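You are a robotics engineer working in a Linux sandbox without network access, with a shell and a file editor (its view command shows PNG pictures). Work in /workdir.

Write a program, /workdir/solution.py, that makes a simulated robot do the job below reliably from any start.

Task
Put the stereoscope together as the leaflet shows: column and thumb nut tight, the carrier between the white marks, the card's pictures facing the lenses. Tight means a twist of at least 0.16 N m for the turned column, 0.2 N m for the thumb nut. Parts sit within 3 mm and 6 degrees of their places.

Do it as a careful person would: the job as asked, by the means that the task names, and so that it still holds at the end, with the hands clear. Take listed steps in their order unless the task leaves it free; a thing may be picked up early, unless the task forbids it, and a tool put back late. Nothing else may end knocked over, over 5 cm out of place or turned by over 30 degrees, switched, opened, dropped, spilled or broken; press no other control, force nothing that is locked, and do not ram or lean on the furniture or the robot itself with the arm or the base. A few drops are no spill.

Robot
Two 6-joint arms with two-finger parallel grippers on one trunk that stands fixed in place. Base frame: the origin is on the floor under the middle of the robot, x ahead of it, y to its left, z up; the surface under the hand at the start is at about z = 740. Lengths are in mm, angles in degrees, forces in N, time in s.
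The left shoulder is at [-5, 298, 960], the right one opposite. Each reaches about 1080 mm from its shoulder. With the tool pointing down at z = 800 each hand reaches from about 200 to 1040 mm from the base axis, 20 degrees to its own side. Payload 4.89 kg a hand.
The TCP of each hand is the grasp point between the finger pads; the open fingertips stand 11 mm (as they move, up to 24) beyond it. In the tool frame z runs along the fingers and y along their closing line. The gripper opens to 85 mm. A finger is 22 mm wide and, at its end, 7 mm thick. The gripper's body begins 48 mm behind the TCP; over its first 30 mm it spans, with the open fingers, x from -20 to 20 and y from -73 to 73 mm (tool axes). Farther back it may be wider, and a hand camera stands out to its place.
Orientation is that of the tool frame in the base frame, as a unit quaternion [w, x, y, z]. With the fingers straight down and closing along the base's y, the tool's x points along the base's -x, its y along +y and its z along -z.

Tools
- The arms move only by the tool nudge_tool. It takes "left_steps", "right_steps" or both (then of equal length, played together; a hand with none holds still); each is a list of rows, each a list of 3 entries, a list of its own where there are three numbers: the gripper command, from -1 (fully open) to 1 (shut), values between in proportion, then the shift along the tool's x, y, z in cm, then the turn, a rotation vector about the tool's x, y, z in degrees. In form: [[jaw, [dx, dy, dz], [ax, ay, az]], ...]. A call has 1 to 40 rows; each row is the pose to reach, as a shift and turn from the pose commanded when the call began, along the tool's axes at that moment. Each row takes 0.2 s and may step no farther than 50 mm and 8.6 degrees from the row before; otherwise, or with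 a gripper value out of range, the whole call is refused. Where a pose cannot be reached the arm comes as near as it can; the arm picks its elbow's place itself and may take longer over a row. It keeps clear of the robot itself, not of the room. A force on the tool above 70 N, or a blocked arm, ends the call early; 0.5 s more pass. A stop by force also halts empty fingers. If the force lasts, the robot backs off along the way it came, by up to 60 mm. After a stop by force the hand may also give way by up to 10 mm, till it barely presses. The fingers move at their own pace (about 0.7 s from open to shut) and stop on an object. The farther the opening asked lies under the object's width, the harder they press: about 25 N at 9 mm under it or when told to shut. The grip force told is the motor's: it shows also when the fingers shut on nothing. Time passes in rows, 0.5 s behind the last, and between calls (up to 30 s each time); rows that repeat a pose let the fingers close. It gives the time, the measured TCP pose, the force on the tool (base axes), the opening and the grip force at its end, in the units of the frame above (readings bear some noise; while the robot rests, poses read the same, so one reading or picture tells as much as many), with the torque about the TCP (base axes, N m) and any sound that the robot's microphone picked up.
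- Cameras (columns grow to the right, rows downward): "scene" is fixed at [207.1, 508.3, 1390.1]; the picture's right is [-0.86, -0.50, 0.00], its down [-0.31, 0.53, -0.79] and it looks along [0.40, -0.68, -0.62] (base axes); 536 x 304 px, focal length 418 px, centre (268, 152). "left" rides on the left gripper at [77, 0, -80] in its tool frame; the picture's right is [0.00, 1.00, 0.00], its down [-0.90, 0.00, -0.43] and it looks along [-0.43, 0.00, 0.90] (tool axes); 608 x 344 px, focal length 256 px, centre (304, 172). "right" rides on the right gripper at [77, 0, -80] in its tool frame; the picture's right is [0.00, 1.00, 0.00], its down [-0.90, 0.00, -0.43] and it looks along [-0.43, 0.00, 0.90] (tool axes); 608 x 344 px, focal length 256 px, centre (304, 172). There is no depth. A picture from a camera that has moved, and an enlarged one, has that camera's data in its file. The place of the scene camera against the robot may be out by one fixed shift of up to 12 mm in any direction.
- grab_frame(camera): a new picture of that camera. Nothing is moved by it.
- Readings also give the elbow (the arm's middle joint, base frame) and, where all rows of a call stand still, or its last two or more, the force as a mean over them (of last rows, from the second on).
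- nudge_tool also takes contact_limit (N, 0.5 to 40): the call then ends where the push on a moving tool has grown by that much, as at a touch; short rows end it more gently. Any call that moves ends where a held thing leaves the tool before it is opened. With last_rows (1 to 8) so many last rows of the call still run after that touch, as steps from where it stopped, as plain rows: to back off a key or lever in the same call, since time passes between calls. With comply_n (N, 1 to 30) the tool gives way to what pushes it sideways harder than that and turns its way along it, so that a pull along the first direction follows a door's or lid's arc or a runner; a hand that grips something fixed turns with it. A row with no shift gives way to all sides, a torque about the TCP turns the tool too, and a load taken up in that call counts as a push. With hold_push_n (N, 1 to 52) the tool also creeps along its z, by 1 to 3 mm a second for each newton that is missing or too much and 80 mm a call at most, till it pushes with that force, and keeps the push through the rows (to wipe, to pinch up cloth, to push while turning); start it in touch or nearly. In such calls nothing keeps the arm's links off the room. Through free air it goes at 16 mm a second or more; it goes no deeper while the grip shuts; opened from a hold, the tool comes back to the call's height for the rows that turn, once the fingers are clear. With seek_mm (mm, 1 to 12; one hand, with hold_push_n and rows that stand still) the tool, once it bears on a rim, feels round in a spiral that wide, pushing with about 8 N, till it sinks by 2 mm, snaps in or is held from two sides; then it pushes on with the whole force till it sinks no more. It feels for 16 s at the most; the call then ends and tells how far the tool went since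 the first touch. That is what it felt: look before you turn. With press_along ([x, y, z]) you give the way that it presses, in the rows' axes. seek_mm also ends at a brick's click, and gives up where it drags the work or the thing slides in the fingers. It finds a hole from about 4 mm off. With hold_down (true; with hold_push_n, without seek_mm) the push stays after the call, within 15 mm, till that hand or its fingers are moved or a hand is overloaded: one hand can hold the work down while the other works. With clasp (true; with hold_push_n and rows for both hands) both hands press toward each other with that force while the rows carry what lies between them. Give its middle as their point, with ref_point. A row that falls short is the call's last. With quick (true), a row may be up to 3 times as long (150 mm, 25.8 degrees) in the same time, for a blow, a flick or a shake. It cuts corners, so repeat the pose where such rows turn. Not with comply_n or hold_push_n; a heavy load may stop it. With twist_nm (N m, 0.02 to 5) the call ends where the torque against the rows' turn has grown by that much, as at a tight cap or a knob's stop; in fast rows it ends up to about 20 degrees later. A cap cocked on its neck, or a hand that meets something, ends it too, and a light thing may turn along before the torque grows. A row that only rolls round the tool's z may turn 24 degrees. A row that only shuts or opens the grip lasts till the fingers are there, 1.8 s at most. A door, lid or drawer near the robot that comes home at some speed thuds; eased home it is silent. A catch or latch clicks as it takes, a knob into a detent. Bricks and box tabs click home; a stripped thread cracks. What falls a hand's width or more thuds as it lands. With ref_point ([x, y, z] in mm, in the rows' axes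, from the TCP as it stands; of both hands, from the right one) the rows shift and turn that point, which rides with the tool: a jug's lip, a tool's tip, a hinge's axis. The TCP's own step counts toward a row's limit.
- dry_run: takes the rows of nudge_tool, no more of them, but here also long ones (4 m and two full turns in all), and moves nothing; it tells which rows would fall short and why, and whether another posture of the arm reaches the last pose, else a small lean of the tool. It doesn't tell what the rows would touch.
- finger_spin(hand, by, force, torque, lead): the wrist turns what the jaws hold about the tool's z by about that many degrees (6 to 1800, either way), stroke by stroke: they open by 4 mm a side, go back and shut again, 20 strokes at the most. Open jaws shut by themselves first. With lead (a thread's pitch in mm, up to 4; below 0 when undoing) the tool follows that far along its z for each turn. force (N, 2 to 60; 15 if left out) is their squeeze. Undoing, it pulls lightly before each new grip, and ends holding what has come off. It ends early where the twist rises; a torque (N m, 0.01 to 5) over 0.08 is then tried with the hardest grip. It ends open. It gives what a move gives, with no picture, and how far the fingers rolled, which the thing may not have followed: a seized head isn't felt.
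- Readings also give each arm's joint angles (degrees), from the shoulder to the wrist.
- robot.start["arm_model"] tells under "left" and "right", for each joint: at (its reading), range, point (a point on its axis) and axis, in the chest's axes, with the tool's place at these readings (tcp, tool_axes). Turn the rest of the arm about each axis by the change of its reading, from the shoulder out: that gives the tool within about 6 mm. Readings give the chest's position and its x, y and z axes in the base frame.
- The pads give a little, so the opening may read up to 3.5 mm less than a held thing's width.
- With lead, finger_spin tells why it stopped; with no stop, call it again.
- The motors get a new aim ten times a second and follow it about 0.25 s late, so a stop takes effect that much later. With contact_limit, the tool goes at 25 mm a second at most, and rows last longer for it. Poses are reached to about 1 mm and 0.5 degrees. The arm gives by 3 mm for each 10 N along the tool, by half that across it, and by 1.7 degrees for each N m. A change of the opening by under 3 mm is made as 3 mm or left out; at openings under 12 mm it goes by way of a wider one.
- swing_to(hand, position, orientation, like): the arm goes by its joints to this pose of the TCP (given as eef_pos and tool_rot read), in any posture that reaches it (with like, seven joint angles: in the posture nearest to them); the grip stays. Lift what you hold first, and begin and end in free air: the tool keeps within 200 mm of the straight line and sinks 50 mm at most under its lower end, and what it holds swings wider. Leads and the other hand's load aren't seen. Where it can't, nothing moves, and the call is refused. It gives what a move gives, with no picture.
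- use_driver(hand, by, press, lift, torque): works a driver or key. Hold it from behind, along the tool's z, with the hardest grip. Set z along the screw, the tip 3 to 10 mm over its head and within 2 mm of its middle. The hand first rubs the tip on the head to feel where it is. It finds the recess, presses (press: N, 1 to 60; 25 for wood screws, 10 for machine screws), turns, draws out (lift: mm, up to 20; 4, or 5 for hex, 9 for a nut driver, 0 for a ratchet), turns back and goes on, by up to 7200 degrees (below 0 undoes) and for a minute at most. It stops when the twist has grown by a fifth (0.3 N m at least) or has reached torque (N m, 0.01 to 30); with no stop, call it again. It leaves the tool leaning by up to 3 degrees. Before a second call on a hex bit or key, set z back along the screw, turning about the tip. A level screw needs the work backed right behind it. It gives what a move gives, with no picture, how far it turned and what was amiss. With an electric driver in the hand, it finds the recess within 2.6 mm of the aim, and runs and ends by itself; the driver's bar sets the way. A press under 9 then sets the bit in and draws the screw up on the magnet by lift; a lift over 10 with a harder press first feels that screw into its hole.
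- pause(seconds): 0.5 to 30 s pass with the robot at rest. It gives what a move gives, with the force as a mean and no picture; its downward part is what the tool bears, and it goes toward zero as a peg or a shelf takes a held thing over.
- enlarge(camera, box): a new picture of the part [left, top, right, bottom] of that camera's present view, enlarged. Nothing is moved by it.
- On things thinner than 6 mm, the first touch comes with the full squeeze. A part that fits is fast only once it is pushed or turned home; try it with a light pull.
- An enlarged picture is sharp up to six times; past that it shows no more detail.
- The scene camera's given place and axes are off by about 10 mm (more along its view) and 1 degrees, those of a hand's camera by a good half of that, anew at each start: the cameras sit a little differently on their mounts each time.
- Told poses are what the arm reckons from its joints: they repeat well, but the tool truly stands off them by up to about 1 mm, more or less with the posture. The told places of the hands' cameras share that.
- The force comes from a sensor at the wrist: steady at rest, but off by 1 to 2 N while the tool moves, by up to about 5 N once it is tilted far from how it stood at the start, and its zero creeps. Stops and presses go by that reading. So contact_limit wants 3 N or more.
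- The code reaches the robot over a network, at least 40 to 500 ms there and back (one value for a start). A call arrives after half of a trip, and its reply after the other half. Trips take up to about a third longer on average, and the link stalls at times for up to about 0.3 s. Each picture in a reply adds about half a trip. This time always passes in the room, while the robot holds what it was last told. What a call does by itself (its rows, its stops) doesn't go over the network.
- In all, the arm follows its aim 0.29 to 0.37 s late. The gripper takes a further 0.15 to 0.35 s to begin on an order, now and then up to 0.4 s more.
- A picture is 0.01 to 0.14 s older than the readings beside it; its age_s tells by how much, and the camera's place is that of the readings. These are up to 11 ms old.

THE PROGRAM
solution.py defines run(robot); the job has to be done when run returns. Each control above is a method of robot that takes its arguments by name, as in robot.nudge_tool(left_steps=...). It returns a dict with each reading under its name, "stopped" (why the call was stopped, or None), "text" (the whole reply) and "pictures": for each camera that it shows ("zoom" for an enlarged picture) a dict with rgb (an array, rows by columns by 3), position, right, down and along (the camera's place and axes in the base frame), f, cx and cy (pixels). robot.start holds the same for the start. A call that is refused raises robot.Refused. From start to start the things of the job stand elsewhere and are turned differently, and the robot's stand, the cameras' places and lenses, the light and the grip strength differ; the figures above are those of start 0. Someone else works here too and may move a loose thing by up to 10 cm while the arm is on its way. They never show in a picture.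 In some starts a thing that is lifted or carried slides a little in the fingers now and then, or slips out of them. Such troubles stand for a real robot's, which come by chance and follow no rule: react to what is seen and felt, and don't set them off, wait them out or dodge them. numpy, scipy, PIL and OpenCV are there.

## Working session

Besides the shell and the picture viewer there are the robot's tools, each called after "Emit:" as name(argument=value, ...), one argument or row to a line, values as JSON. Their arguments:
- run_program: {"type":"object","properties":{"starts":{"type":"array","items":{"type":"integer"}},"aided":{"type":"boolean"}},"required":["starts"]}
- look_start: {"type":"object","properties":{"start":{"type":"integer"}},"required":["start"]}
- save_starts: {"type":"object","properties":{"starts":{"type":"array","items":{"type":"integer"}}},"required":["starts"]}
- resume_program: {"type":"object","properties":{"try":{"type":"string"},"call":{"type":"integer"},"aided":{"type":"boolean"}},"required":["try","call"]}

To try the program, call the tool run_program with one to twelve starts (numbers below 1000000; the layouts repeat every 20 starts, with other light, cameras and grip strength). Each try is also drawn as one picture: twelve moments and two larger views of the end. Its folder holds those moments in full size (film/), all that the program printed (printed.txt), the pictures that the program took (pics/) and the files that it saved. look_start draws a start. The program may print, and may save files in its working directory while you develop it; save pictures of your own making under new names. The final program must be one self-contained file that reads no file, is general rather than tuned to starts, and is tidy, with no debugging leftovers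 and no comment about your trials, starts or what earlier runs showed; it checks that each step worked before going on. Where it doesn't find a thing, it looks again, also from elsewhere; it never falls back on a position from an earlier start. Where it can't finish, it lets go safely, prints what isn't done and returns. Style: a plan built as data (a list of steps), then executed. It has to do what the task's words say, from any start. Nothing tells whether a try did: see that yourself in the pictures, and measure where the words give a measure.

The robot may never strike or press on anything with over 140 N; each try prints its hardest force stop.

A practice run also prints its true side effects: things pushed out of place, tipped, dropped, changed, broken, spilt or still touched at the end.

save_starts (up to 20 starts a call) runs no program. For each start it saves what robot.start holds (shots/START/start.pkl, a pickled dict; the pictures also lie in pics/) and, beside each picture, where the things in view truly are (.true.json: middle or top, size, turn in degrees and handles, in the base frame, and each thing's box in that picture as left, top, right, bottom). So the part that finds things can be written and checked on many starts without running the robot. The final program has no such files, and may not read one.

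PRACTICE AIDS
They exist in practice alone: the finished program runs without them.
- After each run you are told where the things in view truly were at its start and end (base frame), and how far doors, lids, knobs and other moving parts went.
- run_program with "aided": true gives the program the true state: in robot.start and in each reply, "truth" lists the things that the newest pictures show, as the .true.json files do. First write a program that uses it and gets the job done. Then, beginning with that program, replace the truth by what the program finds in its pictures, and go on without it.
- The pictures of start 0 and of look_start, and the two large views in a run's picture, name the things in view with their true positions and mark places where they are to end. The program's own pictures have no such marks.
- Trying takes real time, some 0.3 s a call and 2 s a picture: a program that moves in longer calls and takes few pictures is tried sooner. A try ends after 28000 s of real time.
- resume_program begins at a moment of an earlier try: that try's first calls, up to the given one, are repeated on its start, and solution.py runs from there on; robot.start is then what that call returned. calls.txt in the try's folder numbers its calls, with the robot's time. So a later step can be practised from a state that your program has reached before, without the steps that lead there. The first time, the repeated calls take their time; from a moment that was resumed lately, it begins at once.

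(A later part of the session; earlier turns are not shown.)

Emit:
run_program(
  starts=[148,149,150,151,152,153,154,155,156,157,158,159],
  aided=true,
)

```text
start 148: the program ran to its end; ended at 1199 s after 484 calls; force stops 0; side effects: none; picture: runs/045_start148/film.png
truly, at the start (base frame, mm): iron foot middle [787.0, -195.0, 759.0], turned 48.0 degrees; slide rail middle [918.0, -179.0, 751.0], turned -92.0 degrees; eye hood middle [605.0, 52.0, 771.0], turned 105.0 degrees; lens board middle [623.0, -123.0, 777.0], turned -67.0 degrees; framed lens middle [741.0, -373.0, 779.0], turned -20.0 degrees; framed lens middle [711.0, -457.0, 779.0], turned -20.0 degrees; dividing fin middle [784.0, -70.0, 770.0], turned -95.0 degrees; card carrier middle [781.0, 99.0, 769.0], turned -21.0 degrees; stereo card middle [792.0, -439.0, 790.0], turned -20.0 degrees; turned column middle [619.0, -314.0, 799.0], turned -122.0 degrees; thumb nut middle [571.0, -397.0, 747.0], turned -72.0 degrees; new wheel middle [655.0, 325.0, 764.0], turned -90.0 degrees; peg board middle [730.0, 325.0, 752.0], turned -90.0 degrees; corroded wheel middle [805.0, 325.0, 764.0], turned -90.0 degrees; slotted holder middle [759.0, -427.0, 748.0], turned -110.0 degrees
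truly, at the end (base frame, mm): iron foot middle [787.0, -195.0, 759.0], turned 48.0 degrees; slide rail middle [796.0, -191.0, 871.0], turned 31.0 degrees; eye hood middle [685.0, -257.0, 903.0], turned 31.0 degrees; lens board middle [714.0, -239.0, 909.0], turned -149.0 degrees; framed lens middle [698.0, -212.0, 925.0], turned -149.0 degrees; dividing fin middle [742.0, -224.0, 902.0], turned 31.0 degrees; card carrier middle [873.0, -144.0, 889.0], turned -149.0 degrees; stereo card middle [873.0, -145.0, 929.0], turned 31.0 degrees; turned column middle [787.0, -195.0, 825.0], turned 142.0 degrees; thumb nut middle [787.0, -195.0, 879.0], turned 82.0 degrees
column: the right arm was stopped (stopped in row 16 (right hand): the held thing left the tool; the commanded pose is now the measured one)
rail: the right arm was stopped (stopped in row 3 (right hand): the held thing left the tool; the commanded pose is now the measured one)
rail: the rail is not where it was
The stereoscope is put together.

start 149: the program ran to its end; ended at 822 s after 372 calls; force stops 0; side effects: none; picture: runs/045_start149/film.png
truly, at the start (base frame, mm): iron foot middle [579.0, -132.0, 759.0], turned -37.0 degrees; slide rail middle [905.0, -118.0, 751.0], turned -85.0 degrees; eye hood middle [653.0, 37.0, 771.0], turned 22.0 degrees; lens board middle [584.0, 164.0, 777.0], turned 81.0 degrees; framed lens middle [718.0, -311.0, 779.0], turned 3.0 degrees; framed lens middle [723.0, -401.0, 779.0], turned 3.0 degrees; dividing fin middle [549.0, -6.0, 770.0], turned 90.0 degrees; card carrier middle [786.0, 97.0, 769.0], turned -8.0 degrees; stereo card middle [791.0, -352.0, 790.0], turned 3.0 degrees; turned column middle [657.0, -270.0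, 799.0], turned -62.0 degrees; thumb nut middle [650.0, -397.0, 747.0], turned 108.0 degrees; new wheel middle [655.0, 325.0, 764.0], turned -90.0 degrees; peg board middle [730.0, 325.0, 752.0], turned -90.0 degrees; corroded wheel middle [805.0, 325.0, 764.0], turned -90.0 degrees
truly, at the end (base frame, mm): iron foot middle [579.0, -132.0, 759.0], turned -37.0 degrees; slide rail middle [570.0, -127.0, 871.0], turned 152.0 degrees; eye hood middle [684.0, -187.0, 903.0], turned 152.0 degrees; lens board middle [654.0, -171.0, 909.0], turned 152.0 degrees; framed lens middle [640.0, -198.0, 925.0], turned -28.0 degrees; framed lens middle [669.0, -143.0, 925.0], turned 152.0 degrees; dividing fin middle [626.0, -157.0, 902.0], turned 153.0 degrees; card carrier middle [490.0, -85.0, 889.0], turned -28.0 degrees; stereo card middle [490.0, -86.0, 929.0], turned 152.0 degrees; turned column middle [579.0, -132.0, 825.0], turned 105.0 degrees; thumb nut middle [579.0, -132.0, 879.0], turned -90.0 degrees
nut: the nut is not where it was
The stereoscope is put together.

start 150: the program ran to its end; ended at 799 s after 389 calls; force stops 0; side effects: none; picture: runs/045_start150/film.png
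truly, at the start (base frame, mm): iron foot middle [738.0, -246.0, 759.0], turned -177.0 degrees; slide rail middle [891.0, -138.0, 751.0], turned 90.0 degrees; eye hood middle [533.0, 117.0, 771.0], turned 32.0 degrees; lens board middle [659.0, -22.0, 777.0], turned -84.0 degrees; framed lens middle [731.0, -384.0, 779.0], turned 2.0 degrees; framed lens middle [735.0, -474.0, 779.0], turned 2.0 degrees; dividing fin middle [609.0, -131.0, 770.0], turned 166.0 degrees; card carrier middle [778.0, 55.0, 769.0], turned -1.0 degrees; stereo card middle [803.0, -426.0, 790.0], turned 2.0 degrees; turned column middle [585.0, -260.0, 799.0], turned -75.0 degrees; thumb nut middle [519.0, -308.0, 747.0], turned -112.0 degrees; slotted holder middle [768.0, -427.0, 748.0], turned -88.0 degrees; new wheel middle [655.0, 325.0, 764.0], turned -90.0 degrees; peg board middle [730.0, 325.0, 752.0], turned -90.0 degrees
truly, at the end (base frame, mm): iron foot middle [738.0, -246.0, 759.0], turned -177.0 degrees; slide rail middle [731.0, -251.0, 871.0], turned -146.0 degrees; eye hood middle [838.0, -180.0, 903.0], turned -146.0 degrees; lens board middle [809.0, -198.0, 909.0], turned -146.0 degrees; framed lens middle [827.0, -224.0, 925.0], turned 34.0 degrees; framed lens middle [792.0, -172.0, 925.0], turned 34.0 degrees; dividing fin middle [783.0, -216.0, 902.0], turned -146.0 degrees; card carrier middle [655.0, -301.0, 889.0], turned -146.0 degrees; stereo card middle [656.0, -302.0, 929.0], turned -146.0 degrees; turned column middle [738.0, -246.0, 825.0], turned 122.0 degrees; thumb nut middle [738.0, -246.0, 879.0], turned 40.0 degrees
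column: the right arm was stopped (stopped in row 7 (right hand): the held thing left the tool; the commanded pose is now the measured one)
The stereoscope is put together.

start 151: the program ran to its end; ended at 1996 s after 760 calls; force stops 0; side effects: none; picture: runs/045_start151/film.png
truly, at the start (base frame, mm): iron foot middle [740.0, -193.0, 759.0], turned 5.0 degrees; slide rail middle [877.0, -184.0, 751.0], turned -90.0 degrees; eye hood middle [497.0, -4.0, 771.0], turned 44.0 degrees; lens board middle [759.0, 31.0, 777.0], turned 31.0 degrees; framed lens middle [725.0, -374.0, 779.0], turned 7.0 degrees; framed lens middle [736.0, -463.0, 779.0], turned 7.0 degrees; dividing fin middle [571.0, -102.0, 770.0], turned -88.0 degrees; card carrier middle [858.0, 116.0, 769.0], turned 6.0 degrees; stereo card middle [800.0, -410.0, 790.0], turned 7.0 degrees; turned column middle [604.0, -297.0, 799.0], turned -93.0 degrees; thumb nut middle [510.0, -345.0, 747.0], turned -54.0 degrees; new wheel middle [655.0, 325.0, 764.0], turned -90.0 degrees; peg board middle [730.0, 325.0, 752.0], turned -90.0 degrees; corroded wheel middle [805.0, 325.0, 764.0], turned -90.0 degrees; slotted holder middle [765.0, -414.0, 748.0], turned -83.0 degrees
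truly, at the end (base frame, mm): iron foot middle [740.0, -193.0, 759.0], turned 4.0 degrees; slide rail middle [748.0, -188.0, 871.0], turned 29.0 degrees; eye hood middle [635.0, -250.0, 903.0], turned 29.0 degrees; lens board middle [665.0, -234.0, 909.0], turned 29.0 degrees; framed lens middle [499.0, -86.0, 743.0], turned 39.0 degrees; framed lens middle [736.0, -463.0, 779.0], turned 7.0 degrees; dividing fin middle [571.0, -102.0, 770.0], turned -88.0 degrees; card carrier middle [858.0, 116.0, 769.0], turned 6.0 degrees; stereo card middle [800.0, -410.0, 790.0], turned 7.0 degrees; turned column middle [740.0, -193.0, 825.0], turned 87.0 degrees; thumb nut middle [740.0, -193.0, 879.0], turned 98.0 degrees
lens 1: the right arm was stopped (stopped in row 7 (right hand): the held thing left the tool; the commanded pose is now the measured one)
lens 1: the lens is not where it was
lens 1: the lens is not where it was
lens 1: the lens is not where it was
lens 1: the lens is not where it was
lens 1: the lens is not where it was
lens 1: the lens is not where it was
lens 1: the lens is not where it was
lens 1: the lens is not where it was
lens 1: the lens is not where it was
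lens 1: the lens is not where it was
lens 1: the lens is not where it was
lens 1: the lens is not where it was
lens 1: the lens is not where it was
lens 1: the lens is not where it was
Not done: lens 1, lens 2, fin, carrier, card

start 152: the program ran to its end; ended at 909 s after 437 calls; force stops 0; side effects: none; picture: runs/045_start152/film.png
truly, at the start (base frame, mm): iron foot middle [478.0, -221.0, 759.0], turned 145.0 degrees; slide rail middle [799.0, -226.0, 751.0], turned -89.0 degrees; eye hood middle [684.0, -193.0, 771.0], turned 27.0 degrees; lens board middle [611.0, -66.0, 777.0], turned -94.0 degrees; framed lens middle [684.0, -468.0, 779.0], turned 10.0 degrees; framed lens middle [700.0, -557.0, 779.0], turned 10.0 degrees; dividing fin middle [519.0, 72.0, 770.0], turned -153.0 degrees; card carrier middle [758.0, 80.0, 769.0], turned 149.0 degrees; stereo card middle [761.0, -501.0, 790.0], turned 10.0 degrees; turned column middle [658.0, -346.0, 756.0], turned -19.0 degrees; thumb nut middle [555.0, -468.0, 747.0], turned -115.0 degrees; new wheel middle [555.0, 275.0, 764.0], turned -90.0 degrees; peg board middle [630.0, 275.0, 752.0], turned -90.0 degrees
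truly, at the end (base frame, mm): iron foot middle [478.0, -221.0, 759.0], turned 144.0 degrees; slide rail middle [474.0, -213.0, 871.0], turned 114.0 degrees; eye hood middle [528.0, -330.0, 903.0], turned 115.0 degrees; lens board middle [513.0, -299.0, 909.0], turned -65.0 degrees; framed lens middle [486.0, -313.0, 925.0], turned 115.0 degrees; framed lens middle [541.0, -286.0, 925.0], turned 115.0 degrees; dividing fin middle [500.0, -270.0, 902.0], turned 114.0 degrees; card carrier middle [438.0, -131.0, 889.0], turned 114.0 degrees; stereo card middle [439.0, -130.0, 929.0], turned 114.0 degrees; turned column middle [478.0, -221.0, 825.0], turned -64.0 degrees; thumb nut middle [478.0, -221.0, 879.0], turned 51.0 degrees; knurled nut middle [610.0, 452.0, 831.0], turned -90.0 degrees; escape wheel middle [601.0, 487.0, 805.0], turned -90.0 degrees; dial bridge middle [610.0, 540.0, 830.0], turned -90.0 degrees; new wheel middle [555.0, 275.0, 764.0], turned -90.0 degrees; third wheel middle [616.0, 516.0, 798.0], turned -90.0 degrees
fin: the right arm was stopped (stopped in row 8 (right hand): the held thing left the tool; the commanded pose is now the measured one)
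fin: the right arm was stopped (stopped in row 5 (right hand): the held thing left the tool; the commanded pose is now the measured one)
The stereoscope is put together.

start 153: the program ran to its end; ended at 799 s after 377 calls; force stops 0; side effects: none; picture: runs/045_start153/film.png
truly, at the start (base frame, mm): iron foot middle [616.0, -187.0, 759.0], turned -32.0 degrees; slide rail middle [879.0, -254.0, 751.0], turned -93.0 degrees; eye hood middle [523.0, 9.0, 771.0], turned -147.0 degrees; lens board middle [668.0, 162.0, 777.0], turned -73.0 degrees; framed lens middle [746.0, -388.0, 779.0], turned -6.0 degrees; framed lens middle [736.0, -477.0, 779.0], turned -6.0 degrees; dividing fin middle [778.0, -82.0, 770.0], turned 24.0 degrees; card carrier middle [744.0, 38.0, 769.0], turned 108.0 degrees; stereo card middle [811.0, -441.0, 790.0], turned -6.0 degrees; turned column middle [603.0, -309.0, 799.0], turned -90.0 degrees; thumb nut middle [609.0, -413.0, 747.0], turned -115.0 degrees; new wheel middle [655.0, 325.0, 764.0], turned -90.0 degrees; peg board middle [730.0, 325.0, 752.0], turned -90.0 degrees; corroded wheel middle [805.0, 325.0, 764.0], turned -90.0 degrees
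truly, at the end (base frame, mm): iron foot middle [616.0, -187.0, 759.0], turned -33.0 degrees; slide rail middle [627.0, -187.0, 871.0], turned -5.0 degrees; eye hood middle [498.0, -176.0, 903.0], turned -5.0 degrees; lens board middle [532.0, -179.0, 909.0], turned -5.0 degrees; framed lens middle [534.0, -148.0, 925.0], turned 175.0 degrees; framed lens middle [530.0, -210.0, 925.0], turned -5.0 degrees; dividing fin middle [564.0, -182.0, 902.0], turned -4.0 degrees; card carrier middle [716.0, -194.0, 889.0], turned 175.0 degrees; stereo card middle [717.0, -194.0, 929.0], turned -5.0 degrees; turned column middle [616.0, -187.0, 825.0], turned 100.0 degrees; thumb nut middle [616.0, -187.0, 879.0], turned 54.0 degrees
The stereoscope is put together.

start 154: the program ran to its end; ended at 973 s after 393 calls; force stops 0; side effects: none; picture: runs/045_start154/film.png
truly, at the start (base frame, mm): iron foot middle [583.0, -163.0, 759.0], turned -106.0 degrees; slide rail middle [772.0, -257.0, 751.0], turned 88.0 degrees; eye hood middle [547.0, 94.0, 771.0], turned -173.0 degrees; lens board middle [810.0, 144.0, 777.0], turned -142.0 degrees; framed lens middle [634.0, -339.0, 779.0], turned -17.0 degrees; framed lens middle [607.0, -425.0, 779.0], turned -17.0 degrees; dividing fin middle [565.0, -24.0, 770.0], turned -120.0 degrees; card carrier middle [715.0, 51.0, 769.0], turned -7.0 degrees; stereo card middle [688.0, -403.0, 790.0], turned -17.0 degrees; turned column middle [462.0, -187.0, 799.0], turned -60.0 degrees; thumb nut middle [528.0, -369.0, 747.0], turned 35.0 degrees; slotted holder middle [654.0, -392.0, 748.0], turned -107.0 degrees; new wheel middle [555.0, 325.0, 764.0], turned -90.0 degrees; peg board middle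 [630.0, 325.0, 752.0], turned -90.0 degrees; corroded wheel middle [705.0, 325.0, 764.0], turned -90.0 degrees
truly, at the end (base frame, mm): iron foot middle [582.0, -163.0, 759.0], turned -106.0 degrees; slide rail middle [573.0, -161.0, 871.0], turned 168.0 degrees; eye hood middle [699.0, -188.0, 903.0], turned 168.0 degrees; lens board middle [666.0, -180.0, 909.0], turned 168.0 degrees; framed lens middle [660.0, -210.0, 925.0], turned -12.0 degrees; framed lens middle [673.0, -151.0, 925.0], turned -11.0 degrees; dividing fin middle [634.0, -174.0, 902.0], turned 168.0 degrees; card carrier middle [485.0, -143.0, 889.0], turned -12.0 degrees; stereo card middle [485.0, -142.0, 929.0], turned 168.0 degrees; turned column middle [583.0, -163.0, 825.0], turned 101.0 degrees; thumb nut middle [583.0, -163.0, 879.0], turned -166.0 degrees; knurled nut middle [610.0, 502.0, 831.0], turned -90.0 degrees; new wheel middle [555.0, 325.0, 764.0], turned -90.0 degrees; escape wheel middle [601.0, 537.0, 805.0], turned -90.0 degrees; dial bridge middle [610.0, 590.0, 830.0], turned -90.0 degrees; third wheel middle [616.0, 566.0, 798.0], turned -90.0 degrees
The stereoscope is put together.

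start 155: the program ran to its end; ended at 810 s after 356 calls; force stops 0; side effects: none; picture: runs/045_start155/film.png
truly, at the start (base frame, mm): iron foot middle [761.0, -244.0, 759.0], turned -111.0 degrees; slide rail middle [895.0, -194.0, 751.0], turned -88.0 degrees; eye hood middle [652.0, 48.0, 771.0], turned -35.0 degrees; lens board middle [549.0, -53.0, 777.0], turned -87.0 degrees; framed lens middle [781.0, -420.0, 779.0], turned 3.0 degrees; framed lens middle [786.0, -509.0, 779.0], turned 3.0 degrees; dividing fin middle [772.0, -41.0, 770.0], turned -41.0 degrees; card carrier middle [832.0, 94.0, 769.0], turned -2.0 degrees; stereo card middle [854.0, -461.0, 790.0], turned 3.0 degrees; turned column middle [612.0, -241.0, 799.0], turned -120.0 degrees; thumb nut middle [662.0, -387.0, 747.0], turned -78.0 degrees; new wheel middle [655.0, 325.0, 764.0], turned -90.0 degrees; peg board middle [730.0, 325.0, 752.0], turned -90.0 degrees; corroded wheel middle [805.0, 325.0, 764.0], turned -90.0 degrees; slotted holder middle [819.0, -463.0, 748.0], turned -87.0 degrees
truly, at the end (base frame, mm): iron foot middle [761.0, -244.0, 759.0], turned -111.0 degrees; slide rail middle [771.0, -242.0, 871.0], turned 10.0 degrees; eye hood middle [644.0, -266.0, 903.0], turned 10.0 degrees; lens board middle [677.0, -259.0, 909.0], turned -170.0 degrees; framed lens middle [672.0, -229.0, 925.0], turned 10.0 degrees; framed lens middle [683.0, -290.0, 925.0], turned 11.0 degrees; dividing fin middle [710.0, -254.0, 902.0], turned 11.0 degrees; card carrier middle [860.0, -226.0, 889.0], turned -170.0 degrees; stereo card middle [858.0, -225.0, 929.0], turned 10.0 degrees; turned column middle [761.0, -244.0, 825.0], turned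 27.0 degrees; thumb nut middle [761.0, -244.0, 879.0], turned 73.0 degrees
The stereoscope is put together.

start 156: the program ran to its end; ended at 825 s after 399 calls; force stops 0; side effects: none; picture: runs/045_start156/film.png
truly, at the start (base frame, mm): iron foot middle [524.0, -159.0, 759.0], turned 44.0 degrees; slide rail middle [787.0, -256.0, 751.0], turned -88.0 degrees; eye hood middle [698.0, -234.0, 771.0], turned -175.0 degrees; lens board middle [537.0, 158.0, 777.0], turned -145.0 degrees; framed lens middle [657.0, -381.0, 779.0], turned 0.0 degrees; framed lens middle [657.0, -471.0, 779.0], turned 0.0 degrees; dividing fin middle [828.0, -23.0, 770.0], turned -9.0 degrees; card carrier middle [709.0, 135.0, 769.0], turned 27.0 degrees; stereo card middle [727.0, -426.0, 790.0], turned 0.0 degrees; turned column middle [540.0, -332.0, 756.0], turned -37.0 degrees; thumb nut middle [448.0, -376.0, 747.0], turned -126.0 degrees; slotted holder middle [692.0, -426.0, 748.0], turned -90.0 degrees; new wheel middle [555.0, 325.0, 764.0], turned -90.0 degrees
truly, at the end (base frame, mm): iron foot middle [524.0, -159.0, 759.0], turned 44.0 degrees; slide rail middle [526.0, -150.0, 871.0], turned 70.0 degrees; eye hood middle [482.0, -271.0, 903.0], turned 70.0 degrees; lens board middle [494.0, -239.0, 909.0], turned 70.0 degrees; framed lens middle [465.0, -228.0, 925.0], turned 70.0 degrees; framed lens middle [523.0, -249.0, 925.0], turned 70.0 degrees; dividing fin middle [505.0, -209.0, 902.0], turned 70.0 degrees; card carrier middle [557.0, -65.0, 889.0], turned -110.0 degrees; stereo card middle [557.0, -65.0, 929.0], turned 70.0 degrees; turned column middle [524.0, -159.0, 825.0], turned -43.0 degrees; thumb nut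 middle [524.0, -159.0, 879.0], turned 39.0 degrees; new wheel middle [555.0, 325.0, 764.0], turned -90.0 degrees
The stereoscope is put together.

start 157: the program ran to its end; ended at 749 s after 355 calls; force stops 0; side effects: none; picture: runs/045_start157/film.png
truly, at the start (base frame, mm): iron foot middle [644.0, -290.0, 759.0], turned -86.0 degrees; slide rail middle [816.0, -264.0, 751.0], turned -89.0 degrees; eye hood middle [523.0, -101.0, 771.0], turned 2.0 degrees; lens board middle [494.0, -308.0, 777.0], turned -129.0 degrees; framed lens middle [666.0, -509.0, 779.0], turned 5.0 degrees; framed lens middle [673.0, -599.0, 779.0], turned 5.0 degrees; dividing fin middle [646.0, -117.0, 770.0], turned 71.0 degrees; card carrier middle [730.0, 42.0, 769.0], turned 64.0 degrees; stereo card middle [740.0, -549.0, 790.0], turned 5.0 degrees; turned column middle [580.0, -405.0, 799.0], turned -114.0 degrees; thumb nut middle [600.0, -527.0, 747.0], turned -124.0 degrees; new wheel middle [605.0, 225.0, 764.0], turned -90.0 degrees; peg board middle [680.0, 225.0, 752.0], turned -90.0 degrees
truly, at the end (base frame, mm): iron foot middle [644.0, -289.0, 759.0], turned -86.0 degrees; slide rail middle [638.0, -296.0, 871.0], turned -130.0 degrees; eye hood middle [720.0, -197.0, 903.0], turned -130.0 degrees; lens board middle [699.0, -223.0, 909.0], turned -130.0 degrees; framed lens middle [722.0, -242.0, 925.0], turned 50.0 degrees; framed lens middle [675.0, -202.0, 925.0], turned 51.0 degrees; dividing fin middle [678.0, -248.0, 902.0], turned -130.0 degrees; card carrier middle [579.0, -364.0, 889.0], turned 50.0 degrees; stereo card middle [580.0, -365.0, 929.0], turned -130.0 degrees; turned column middle [644.0, -289.0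, 825.0], turned 60.0 degrees; thumb nut middle [644.0, -289.0, 879.0], turned 26.0 degrees; knurled nut middle [660.0, 402.0, 831.0], turned -90.0 degrees; dial bridge middle [660.0, 490.0, 830.0], turned -90.0 degrees; escape wheel middle [651.0, 436.0, 805.0], turned -90.0 degrees; third wheel middle [666.0, 466.0, 798.0], turned -90.0 degrees
The stereoscope is put together.

start 158: the program ran to its end; ended at 773 s after 375 calls; force stops 0; side effects: none; picture: runs/045_start158/film.png
truly, at the start (base frame, mm): iron foot middle [698.0, -171.0, 759.0], turned -4.0 degrees; slide rail middle [864.0, -261.0, 751.0], turned -95.0 degrees; eye hood middle [606.0, -7.0, 771.0], turned 45.0 degrees; lens board middle [596.0, 112.0, 777.0], turned -62.0 degrees; framed lens middle [719.0, -392.0, 779.0], turned 1.0 degrees; framed lens middle [720.0, -482.0, 779.0], turned 1.0 degrees; dividing fin middle [694.0, -21.0, 770.0], turned 103.0 degrees; card carrier middle [819.0, 81.0, 769.0], turned 2.0 degrees; stereo card middle [790.0, -436.0, 790.0], turned 1.0 degrees; turned column middle [565.0, -194.0, 756.0], turned -79.0 degrees; thumb nut middle [591.0, -378.0, 747.0], turned -62.0 degrees; new wheel middle [655.0, 325.0, 764.0], turned -90.0 degrees; slotted holder middle [755.0, -437.0, 748.0], turned -89.0 degrees
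truly, at the end (base frame, mm): iron foot middle [698.0, -171.0, 759.0], turned -4.0 degrees; slide rail middle [689.0, -169.0, 871.0], turned 168.0 degrees; eye hood middle [815.0, -195.0, 903.0], turned 168.0 degrees; lens board middle [782.0, -188.0, 909.0], turned -12.0 degrees; framed lens middle [776.0, -218.0, 925.0], turned 167.0 degrees; framed lens middle [789.0, -157.0, 925.0], turned 168.0 degrees; dividing fin middle [751.0, -182.0, 902.0], turned -12.0 degrees; card carrier middle [601.0, -151.0, 889.0], turned -12.0 degrees; stereo card middle [601.0, -151.0, 929.0], turned 168.0 degrees; turned column middle [698.0, -171.0, 825.0], turned -70.0 degrees; thumb nut middle [698.0, -171.0, 879.0], turned 94.0 degrees
The stereoscope is put together.

start 159: the program ran to its end; ended at 870 s after 382 calls; force stops 0; side effects: none; picture: runs/045_start159/film.png
truly, at the start (base frame, mm): iron foot middle [506.0, -184.0, 759.0], turned -103.0 degrees; slide rail middle [785.0, -213.0, 751.0], turned -85.0 degrees; eye hood middle [800.0, 211.0, 771.0], turned -113.0 degrees; lens board middle [571.0, 21.0, 777.0], turned 178.0 degrees; framed lens middle [627.0, -324.0, 779.0], turned 10.0 degrees; framed lens middle [642.0, -412.0, 779.0], turned 10.0 degrees; dividing fin middle [438.0, -302.0, 770.0], turned -46.0 degrees; card carrier middle [727.0, 42.0, 769.0], turned -48.0 degrees; stereo card middle [704.0, -356.0, 790.0], turned 10.0 degrees; turned column middle [532.0, -314.0, 799.0], turned -102.0 degrees; thumb nut middle [528.0, -408.0, 747.0], turned -125.0 degrees; slotted holder middle [669.0, -362.0, 748.0], turned -80.0 degrees; new wheel middle [555.0, 325.0, 764.0], turned -90.0 degrees; peg board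 middle [630.0, 325.0, 752.0], turned -90.0 degrees; corroded wheel middle [705.0, 325.0, 764.0], turned -90.0 degrees
truly, at the end (base frame, mm): iron foot middle [506.0, -185.0, 759.0], turned -103.0 degrees; slide rail middle [496.0, -188.0, 871.0], turned -163.0 degrees; eye hood middle [620.0, -151.0, 903.0], turned -163.0 degrees; lens board middle [587.0, -161.0, 909.0], turned 17.0 degrees; framed lens middle [596.0, -191.0, 925.0], turned -163.0 degrees; framed lens middle [578.0, -131.0, 925.0], turned 17.0 degrees; dividing fin middle [557.0, -170.0, 902.0], turned -163.0 degrees; card carrier middle [410.0, -213.0, 889.0], turned -163.0 degrees; stereo card middle [411.0, -213.0, 929.0], turned -163.0 degrees; turned column middle [506.0, -185.0, 825.0], turned 88.0 degrees; thumb nut middle [506.0, -185.0, 879.0], turned 45.0 degrees; new wheel middle [555.0, 325.0, 764.0], turned -90.0 degrees
The stereoscope is put together.
```

```bash
cd /workdir; grep -n "=====\|####" runs/045_start151/log.txt | head -40; awk '/lens 1: the right arm was stopped/{f=1} f' runs/045_start151/log.txt | grep -v "^    call" | cut -c1-220 | head -90
```

```text
29:===== column t 43.0 call 23
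76:===== rail t 162.0 call 64
107:===== nut t 240.3 call 89
181:===== hood t 396.1 call 158
227:===== board t 476.3 call 197
261:===== lens 1 t 542.0 call 226
282:#### lens 1: the right arm was stopped (stopped in row 7 (right hand): the held thing left the tool; the commanded pose is now the measured one)
325:===== lens 1 t 637.4 call 270
350:===== lens 1 t 702.1 call 290
364:#### lens 1: the lens is not where it was
422:===== lens 1 t 826.2 call 341
429:#### lens 1: the lens is not where it was
473:===== lens 1 t 911.4 call 372
484:#### lens 1: the lens is not where it was
530:===== lens 1 t 1022.6 call 409
537:#### lens 1: the lens is not where it was
582:===== lens 1 t 1113.1 call 441
593:#### lens 1: the lens is not where it was
640:===== lens 1 t 1208.0 call 479
647:#### lens 1: the lens is not where it was
692:===== lens 1 t 1291.4 call 511
701:#### lens 1: the lens is not where it was
747:===== lens 1 t 1391.3 call 546
754:#### lens 1: the lens is not where it was
799:===== lens 1 t 1483.9 call 578
807:#### lens 1: the lens is not where it was
853:===== lens 1 t 1581.3 call 612
864:#### lens 1: the lens is not where it was
911:===== lens 1 t 1679.2 call 650
918:#### lens 1: the lens is not where it was
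963:===== lens 1 t 1769.4 call 682
971:#### lens 1: the lens is not where it was
1017:===== lens 1 t 1863.3 call 716
1027:#### lens 1: the lens is not where it was
1074:===== lens 1 t 1958.9 call 753
1081:#### lens 1: the lens is not where it was
1084:#### Not done: lens 1, lens 2, fin, carrier, card
#### lens 1: the right arm was stopped (stopped in row 7 (right hand): the held thing left the tool; the commanded pose is now the measured one)
  examine foot n=8 e=0.80 c=0.63 d=[ 1.1  0.2  1.1 -0.   0.1 -0. ] at=[ 740.6 -193.   741.1] yaw=-14.6 tilt=0.2 ERR=[ 0.7 -0.   1.1] T4/0
  follow_rail: at=[ 739.8 -193.2  860. ] yaw=28.9 tilt=0.0 ERR=[ 0.6 -0.3  0. ] T29/0 cpu=4.9
  examine holder n=8 e=0.69 c=0.63 d=[ 0.8 -0.3  0.8  0.   0.   0.1] at=[ 765.4 -414.1  741.3] yaw=6.8 tilt=0.0
  examine leaflet n=8 e=0.61 c=0.76 d=[4.4 0.3 0.4 0.1 0.  0.2] at=[ 936.5 -195.6  740.4] yaw=-2.2 tilt=0.1
  examine carrier n=8 e=0.69 c=0.59 d=[ 0.7 -1.6  1.4 -0.  -0.1 -0.1] at=[858.5 114.  741.3] yaw=5.8 tilt=0.1 ERR=[ 0.4 -2.   1.3] T6/0
  examine fin n=8 e=0.77 c=0.67 d=[ 0.3  0.9  0.6  0.1  0.  -0.6] at=[ 572.3 -102.   740.4] yaw=-89.6 tilt=0.2 ERR=[ 1.2 -0.   0.4] T-88/0
  examine card n=8 e=0.80 c=0.83 facing=1.23 d=[ 1.5 -0.3  0.5 -1.3 -0.6 -0.6] at=[ 799.3 -410.6  746.4] yaw=6.4 tilt=1.5 ERR=[0.3 0.  0.9] T7/0
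  examine lens n=8 e=0.71 c=0.69 d=[ 1.6 -0.9  0.3 -1.1 -0.3 -1.8] at=[ 736.2 -463.   745.9] yaw=7.1 tilt=0.9 ERR=[ 0.3  0.5 -0.1] T7/0
  examine lens n=8 e=0.33 c=0.53 d=[-0.4  1.9  0.  -0.1  1.5  0. ] at=[ 724.6 -371.8  746. ] yaw=6.9 tilt=1.5 ERR=[-31.5  -2.6  20. ] T7/90
  examine lens n=8 e=0.32 c=0.09 d=[ 0.2 -1.  -0.5 -1.   0.5  1.1] at=[ 651.  -208.1  891.5] yaw=30.1 tilt=1.1 ERR=[-106.1  161.5  165.5] T7/90
  examine lens n=8 e=0.49 c=0.26 d=[-2.9  2.4  0.4  0.1  6.5  1.1] at=[324.1  21.4 740.4] yaw=1.2 tilt=6.5 ERR=[-429.1  390.4   14.2] T7/90
  examine lens n=8 e=0.51 c=0.26 d=[-2.7  0.2  0.5 -1.9  5.7 -0.7] at=[324.3  55.2 740.5] yaw=-0.8 tilt=6.0 ERR=[-429.4  425.3   14.3] T7/90
  examine lens n=8 e=0.26 c=0.34 d=[  4.2 -10.7   0.6  -0.1  -2.5  -0.3] at=[ 715.2 -414.7  740.6] yaw=-0.3 tilt=2.5 ERR=[-22.3  48.3  -5.5] T7/0
  examine lens n=8 e=0.00 c=0.00 d=[ 0.  0.  0. -0.  0.  0.] at=[ 726.1 -379.2  743. ] yaw=3.8 tilt=90.0 ERR=[  2.  -8. -16.] T7/90
  examine lens n=8 e=0.72 c=0.19 d=[  -0.     3.    63.5 -178.    -0.4   -0.1] at=[ 746.  -520.5  743. ] yaw=-0.5 tilt=90.0 ERR=[  5.7 -24.8 -36. ] T7/0
  examine lens n=8 e=0.54 c=0.06 d=[ 0.1  2.9  1.9  1.8 -1.1 -3. ] at=[862.8 206.2 742.9] yaw=-159.3 tilt=88.9 ERR=[105.9 542.2 -15.5] T7/90
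  examine lens n=8 e=0.76 c=0.65 d=[-0.2 -1.7 -1.6 -3.1  0.1 -0.9] at=[ 723.1 -373.1  759.2] yaw=-88.4 tilt=90.1 ERR=[-1.1 -0.2  0.1] T7/90
  examine lens n=8 e=0.69 c=0.62 d=[ 4.9 -0.9 -1.4 -1.7 -4.   3.5] at=[ 723.2 -372.8  759.5] yaw=-69.8 tilt=86.6 ERR=[-1.  -0.1  2.4] T7/90
  examine lens n=8 e=0.73 c=0.65 d=[ 1.8 -1.1 -1.4 -2.8  0.6 -6.5] at=[ 723.3 -372.8  761.8] yaw=96.1 tilt=89.9 ERR=[-1.   0.1  2.9] T7/90
  examine lens n=8 e=0.58 c=0.59 d=[ 2.4 -1.5  1.1 -2.1 -2.7  2. ] at=[ 722.7 -372.2  766.8] yaw=-81.2 tilt=88.9 ERR=[-1.6  0.9  8.5] T7/90
  examine lens n=8 e=0.77 c=0.64 d=[-15.2  -1.8   2.2  -3.3  15.6  -0.6] at=[ 722.9 -373.2  758. ] yaw=-32.8 tilt=88.6 ERR=[-1.4 -0.2 -0.2] T7/90
  examine lens n=8 e=0.66 c=0.63 d=[ 2.1 -1.4 -2.3 -2.3  4.7 -0.5] at=[ 723.6 -372.8  756.1] yaw=0.9 tilt=77.7 ERR=[-1.3 -0.3  4.1] T7/90
  examine lens n=8 e=0.57 c=0.59 d=[   1.    -0.1   64.9 -179.     2.3    0.7] at=[ 722.8 -372.1  767.1] yaw=-81.5 tilt=89.1 ERR=[-1.5  1.   8.7] T7/90
  examine lens n=8 e=0.77 c=0.65 d=[ 16.9  -1.5   4.4  -2.8 -15.4   4.6] at=[ 723.3 -372.7  760.7] yaw=112.5 tilt=91.5 ERR=[-0.9 -0.3  0.8] T7/90
  examine lens n=8 e=0.00 c=0.00 d=[0. 0. 0. 0. 0. 0.] at=[ 724.5 -373.4  747.8] yaw=-86.2 tilt=90.0 ERR=[  0.4  -2.2 -11.2] T7/90
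  examine lens n=8 e=0.00 c=0.00 d=[ 0.  0.  0.  0. -0.  0.] at=[ 724.6 -375.2  747.8] yaw=93.8 tilt=90.0 ERR=[  0.6  -4.  -11.2] T7/90
  find_fallen: lens e=0.77 c=0.65 at=[ 723.3 -372.7  760.7] yaw=112.5 tilt=91.5 ERR=[-0.9 -0.3  0.8] T7/90 cpu=16.5
  survey: wall -578.0 front 324.0 mount [-2.31  0.3   7.94 -0.55 -0.13  0.18] cpu=31.9
===== lens 1 t 637.4 call 270
  stages: 7 [(90, 90), (135, 90), (180, 90), (-135, 90), (-90, 90), (0, 90), (45, 90)] cpu=5.5
  examine#49 lens n=1 e=0.90 c=0.64 d=[-0.4  0.  -0.4 -0.7  0.   2.8] at=[ 722.8 -372.5  760.3] yaw=96.9 tilt=90.0 ERR=[-1.4  0.4  1.3] T7/90
  confirm#50 lens n=2 0.90 last=0.88 d=[ 1.7 -0.9  0.7 -0.1 -0.  -0.9] at=[ 723.6 -373.2  758.6] yaw=95.4 tilt=90.0 ERR=[-0.6 -0.3 -0.4] T7/90
  confirm#51 lens n=3 0.90 last=0.86 d=[ 0.5 -0.   0.  -0.  -0.2 -1.4] at=[ 723.6 -373.2  758.1] yaw=65.1 tilt=89.7 ERR=[-0.6 -0.3 -0.7] T7/90
  weigh: 0.16 
  take: right (0, 0, 33) reach 1.5 lean 90 cost 1.32 opening 34.1 share 0.85 TRUE-in-tool=[-9.4  0.  21. ] est=[-8.7  0.  21.8] T97/90 est-173/90 
  weigh: 1.25 
  grip#52 lens share=0.84/0.85 change=[ 0. -0. -0.  0. -0.  0.] seen-grip=[ 0.3  0.1  0.1  0.2 -0.3  0.1] TRUE-in-tool=[-9.8  0.2 21.9] est=[-8.7  0.  21.8] T13/90 est0/90
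  lower: -0.4 [ 0.4 -0.3  0.1 -0.1 -0.2 -0.1] 
===== lens 1 t 702.1 call 290
  stages: 6 [(90, 0), (120, 0), (150, 0), (180, 0), (-150, 0), (-120, 0)] 
  calibrate: left [ 0.64 -1.07  5.76  0.06 -0.01 -0.13] [0.86, 0.8] cpu=8.1
  examine#53 lens n=1 e=0.85 c=0.64 d=[ 0.4  1.5  1.4 -0.1  0.9  0.6] at=[ 428.4 -156.5  742.6] yaw=148.1 tilt=90.9 ERR=[ 0.4  1.5 -1. ] T0/90
  confirm#54 lens n=2 0.86 last=0.90 d=[-1.9  0.8  0.2 -0.1  1.4 -0.2] at=[ 428.5 -157.3  740.6] yaw=-137.0 tilt=89.6 ERR=[ 0.5  0.7 -2.1] T0/90
  confirm#55 lens n=3 0.63 last=0.02 d=[ 0.  0. -0. -0.  0. -0.] at=[ 428.5 -157.3  740.6] yaw=-137.0 tilt=89.6 ERR=[-37.5 -71.3  -2.1] T39/90
#### lens 1: the lens is not where it was
  examine foot n=8 e=0.79 c=0.63 d=[ 0.1  0.   1.  -0.   0.1 -0. ] at=[ 740.8 -193.   741. ] yaw=-14.6 tilt=0.2 ERR=[ 0.8 -0.   1. ] T4/0
  follow_rail: at=[ 740.  -193.2  860. ] yaw=29.0 tilt=0.0 ERR=[ 0.8 -0.4  0. ] T29/0 cpu=5.9
  examine holder n=8 e=0.70 c=0.72 d=[ 0.1 -0.3  1.  -0.   0.   0.1] at=[ 765.6 -414.3  741. ] yaw=6.9 tilt=0.0
  examine leaflet n=8 e=0.63 c=0.76 d=[ 0.2  0.3  0.4  0.1  0.  -0. ] at=[ 936.7 -195.3  740.4] yaw=-2.3 tilt=0.1
  examine carrier n=8 e=0.69 c=0.58 d=[ 0.1  0.4  1.3 -0.  -0.1  0. ] at=[858.6 114.3 741.3] yaw=5.8 tilt=0.1 ERR=[ 0.5 -1.7  1.3] T6/0
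  examine fin n=8 e=0.76 c=0.67 d=[ 0.2 -0.1  0.5  0.1  0.  -0. ] at=[ 572.2 -102.2  740.5] yaw=-89.6 tilt=0.1 ERR=[ 1.1 -0.2  0.5] T-88/0
  examine card n=8 e=0.80 c=0.84 facing=1.26 d=[ 0.7 -0.2  0.7 -0.4  0.9 -0. ] at=[ 800.1 -410.8  746.7] yaw=6.4 tilt=0.9 ERR=[ 0.7 -0.4  1.2] T7/0
  examine lens n=8 e=0.69 c=0.67 d=[ 0.  -0.1 -0.  -0.8  0.1  0.3] at=[ 736.3 -463.1  746. ] yaw=7.4 tilt=0.8 ERR=[ 0.2  0.3 -0. ] T7/0
  examine lens n=8 e=0.01 c=0.02 d=[ 0.  -0.5 -0.7  0.1 -0.  -0. ] at=[ 427.8 -156.8  740.6] yaw=-135.5 tilt=89.6 ERR=[-38.2 -70.7  -2.1] T39/90
  examine lens n=8 e=0.32 c=0.41 d=[-0.   2.9  0.2 -0.3  1.4 -0.1] at=[ 725.  -371.   746.2] yaw=6.8 tilt=1.5 ERR=[-10.2  92.2   0.2] T7/0
  examine lens n=8 e=0.30 c=0.09 d=[-0.4 -0.7 -0.4 -1.1  1.   1.5] at=[ 650.5 -208.4  891.6] yaw=30.6 tilt=1.5 ERR=[ 151.7 -121.5  181.6] T39/90
  examine lens n=8 e=0.22 c=0.32 d=[ 4.6  0.3  0.3 -0.4 -2.5  0.9] at=[ 715.6 -400.7  740.3] yaw=1.0 tilt=2.5 ERR=[-21.8  62.6  -5.8] T7/0
  examine lens n=8 e=0.49 c=0.27 d=[-5.6 -0.6  0.3 -0.3  6.2 -1.3] at=[324.4   9.4 740.3] yaw=-1.3 tilt=6.2 ERR=[-171.    95.6   30.1] T39/90
  examine lens n=8 e=0.48 c=0.24 d=[-5.5 -2.2  0.5 -0.5  1.7 -0.9] at=[324.5  55.8 740.5] yaw=-0.9 tilt=1.7 ERR=[-173.6  142.1   30.5] T39/90
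  examine lens n=8 e=0.81 c=0.35 d=[  -1.1    2.3   66.4 -179.2    1.8   -1. ] at=[467.6 -80.8 744.1] yaw=109.5 tilt=90.6 ERR=[1.3 0.3 0.7] T39/90
  examine lens n=8 e=0.75 c=0.30 d=[  -0.3    1.2   68.2 -179.1    0.9   -0.6] at=[466.4 -80.8 743.3] yaw=115.9 tilt=90.4 ERR=[0.1 0.3 0.1] T39/90
  examine lens n=8 e=0.75 c=0.30 d=[-0.  -0.  -0.  -0.   0.1  0.1] at=[466.4 -80.8 743.3] yaw=115.0 tilt=90.5 ERR=[0.  0.3 0.1] T39/90
  examine lens n=8 e=0.75 c=0.30 d=[ 1.5 -1.6  0.  -2.8 -2.7  0.1] at=[466.4 -80.8 743.4] yaw=118.4 tilt=90.5 ERR=[0.  0.3 0.1] T39/90
  examine lens n=8 e=0.75 c=0.30 d=[ 1.5  1.6  0.   2.8 -2.7  0.1] at=[466.4 -80.8 743.4] yaw=119.1 tilt=90.5 ERR=[0.  0.3 0.1] T39/90
  examine lens n=8 e=0.75 c=0.30 d=[-1.6  1.6  0.1  2.8  2.8  0.1] at=[466.4 -80.8 743.3] yaw=111.1 tilt=90.4 ERR=[0.1 0.3 0.1] T39/90
  examine lens n=8 e=0.75 c=0.30 d=[-1.6 -1.6  0.1 -2.8  2.8  0.1] at=[466.4 -80.8 743.3] yaw=110.3 tilt=90.4 ERR=[0.  0.3 0.1] T39/90
  examine lens n=8 e=0.75 c=0.36 d=[ 1.  -0.2 -1.2  0.  -1.1 -0.6] at=[466.4 -80.9 743.1] yaw=38.4 tilt=89.5 ERR=[0.1 0.2 0.4] T39/90
  examine lens n=8 e=0.75 c=0.36 d=[   0.     0.4   65.1 -179.1    0.8    0.8] at=[466.3 -80.9 743. ] yaw=35.3 tilt=89.5 ERR=[-0.   0.3  0.3] T39/90
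  examine lens n=8 e=0.75 c=0.36 d=[-0.   0.   0.   0.  -0.1  0.1] at=[466.4 -80.8 743. ] yaw=37.0 tilt=89.4 ERR=[0.  0.2 0.3] T39/90
  examine lens n=8 e=0.75 c=0.36 d=[ 1.6 -1.6  0.1 -2.8 -2.8  0.1] at=[466.4 -80.8 743. ] yaw=39.7 tilt=89.5 ERR=[0.  0.2 0.3] T39/90
  examine lens n=8 e=0.75 c=0.36 d=[ 1.6  1.6  0.1  2.8 -2.8  0.1] at=[466.4 -80.9 743. ] yaw=40.7 tilt=89.5 ERR=[0.  0.2 0.3] T39/90
  examine lens n=8 e=0.75 c=0.36 d=[-1.6  1.6  0.1  2.8  2.7  0.1] at=[466.4 -80.9 743. ] yaw=33.3 tilt=89.3 ERR=[0.  0.2 0.4] T39/90
  examine lens n=8 e=0.75 c=0.36 d=[-1.6 -1.6  0.1 -2.8  2.7 -0.1] at=[466.4 -80.9 743. ] yaw=20.3 tilt=89.3 ERR=[-0.   0.2  0.3] T39/90
  examine lens n=8 e=0.75 c=0.36 d=[ 0.1  0.  -0.1 -0.  -0.1 -0.2] at=[466.4 -80.9 743. ] yaw=22.5 tilt=89.4 ERR=[0.  0.2 0.3] T39/90
  examine lens n=8 e=0.75 c=0.36 d=[ 1.7 -1.6  0.  -2.8 -2.8  0.1] at=[466.4 -80.8 743. ] yaw=40.6 tilt=89.5 ERR=[0.  0.2 0.3] T39/90
  examine lens n=8 e=0.75 c=0.36 d=[ 1.7  1.6  0.   2.8 -2.8  0.1] at=[466.4 -80.9 743. ] yaw=41.1 tilt=89.5 ERR=[0.  0.2 0.3] T39/90
  examine lens n=8 e=0.75 c=0.36 d=[-1.5  1.6  0.   2.8  2.7  0. ] at=[466.4 -80.9 743. ] yaw=33.2 tilt=89.3 ERR=[0.  0.2 0.4] T39/90
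  examine lens n=8 e=0.75 c=0.36 d=[-1.5 -1.6 -0.  -2.8  2.7  0.1] at=[466.4 -80.8 743. ] yaw=33.5 tilt=89.3 ERR=[0.  0.2 0.4] T39/90
  find_fallen: lens e=0.75 c=0.36 at=[466.3 -80.9 743. ] yaw=35.3 tilt=89.5 ERR=[-0.   0.3  0.3] T39/90 cpu=24.6
  survey: wall -578.0 front 324.0 mount [-2.31  0.3   7.94 -0.55 -0.13  0.18] cpu=41.9
===== lens 1 t 826.2 call 341
  stages: 6 [(90, 0), (120, 0), (150, 0), (180, 0), (-150, 0), (-120, 0)] 
  examine#56 lens n=1 e=0.86 c=0.11 d=[ 0.2 -0.2 -0.3 -0.3  0.7 -1.6] at=[466.1 -80.9 742.8] yaw=-122.2 tilt=90.7 ERR=[-0.3  0.3 -0.6] T39/90
  confirm#57 lens n=2 0.86 last=0.00 d=[-0.  0. -0.  0. -0. -0.] at=[466.1 -80.9 742.8] yaw=57.8 tilt=90.7 ERR=[-0.3  0.3 -0.6] T39/90
#### lens 1: the lens is not where it was
  examine foot n=8 e=0.80 c=0.65 d=[-0.1 -0.   1.  -0.   0.1  0.3] at=[ 740.6 -193.   741. ] yaw=-14.3 tilt=0.1 ERR=[ 0.7 -0.   1. ] T4/0
  follow_rail: at=[ 739.9 -193.1  860. ] yaw=28.9 tilt=0.0 ERR=[ 0.6 -0.3  0. ] T29/0 cpu=4.5
  examine holder n=8 e=0.69 c=0.72 d=[-0.1  0.1  0.9 -0.   0.  -0. ] at=[ 765.5 -414.2  740.9] yaw=6.9 tilt=0.0
  examine leaflet n=8 e=0.61 c=0.76 d=[-0.1 -0.2  0.4  0.1  0.   0. ] at=[ 936.6 -195.5  740.4] yaw=-2.2 tilt=0.1
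```

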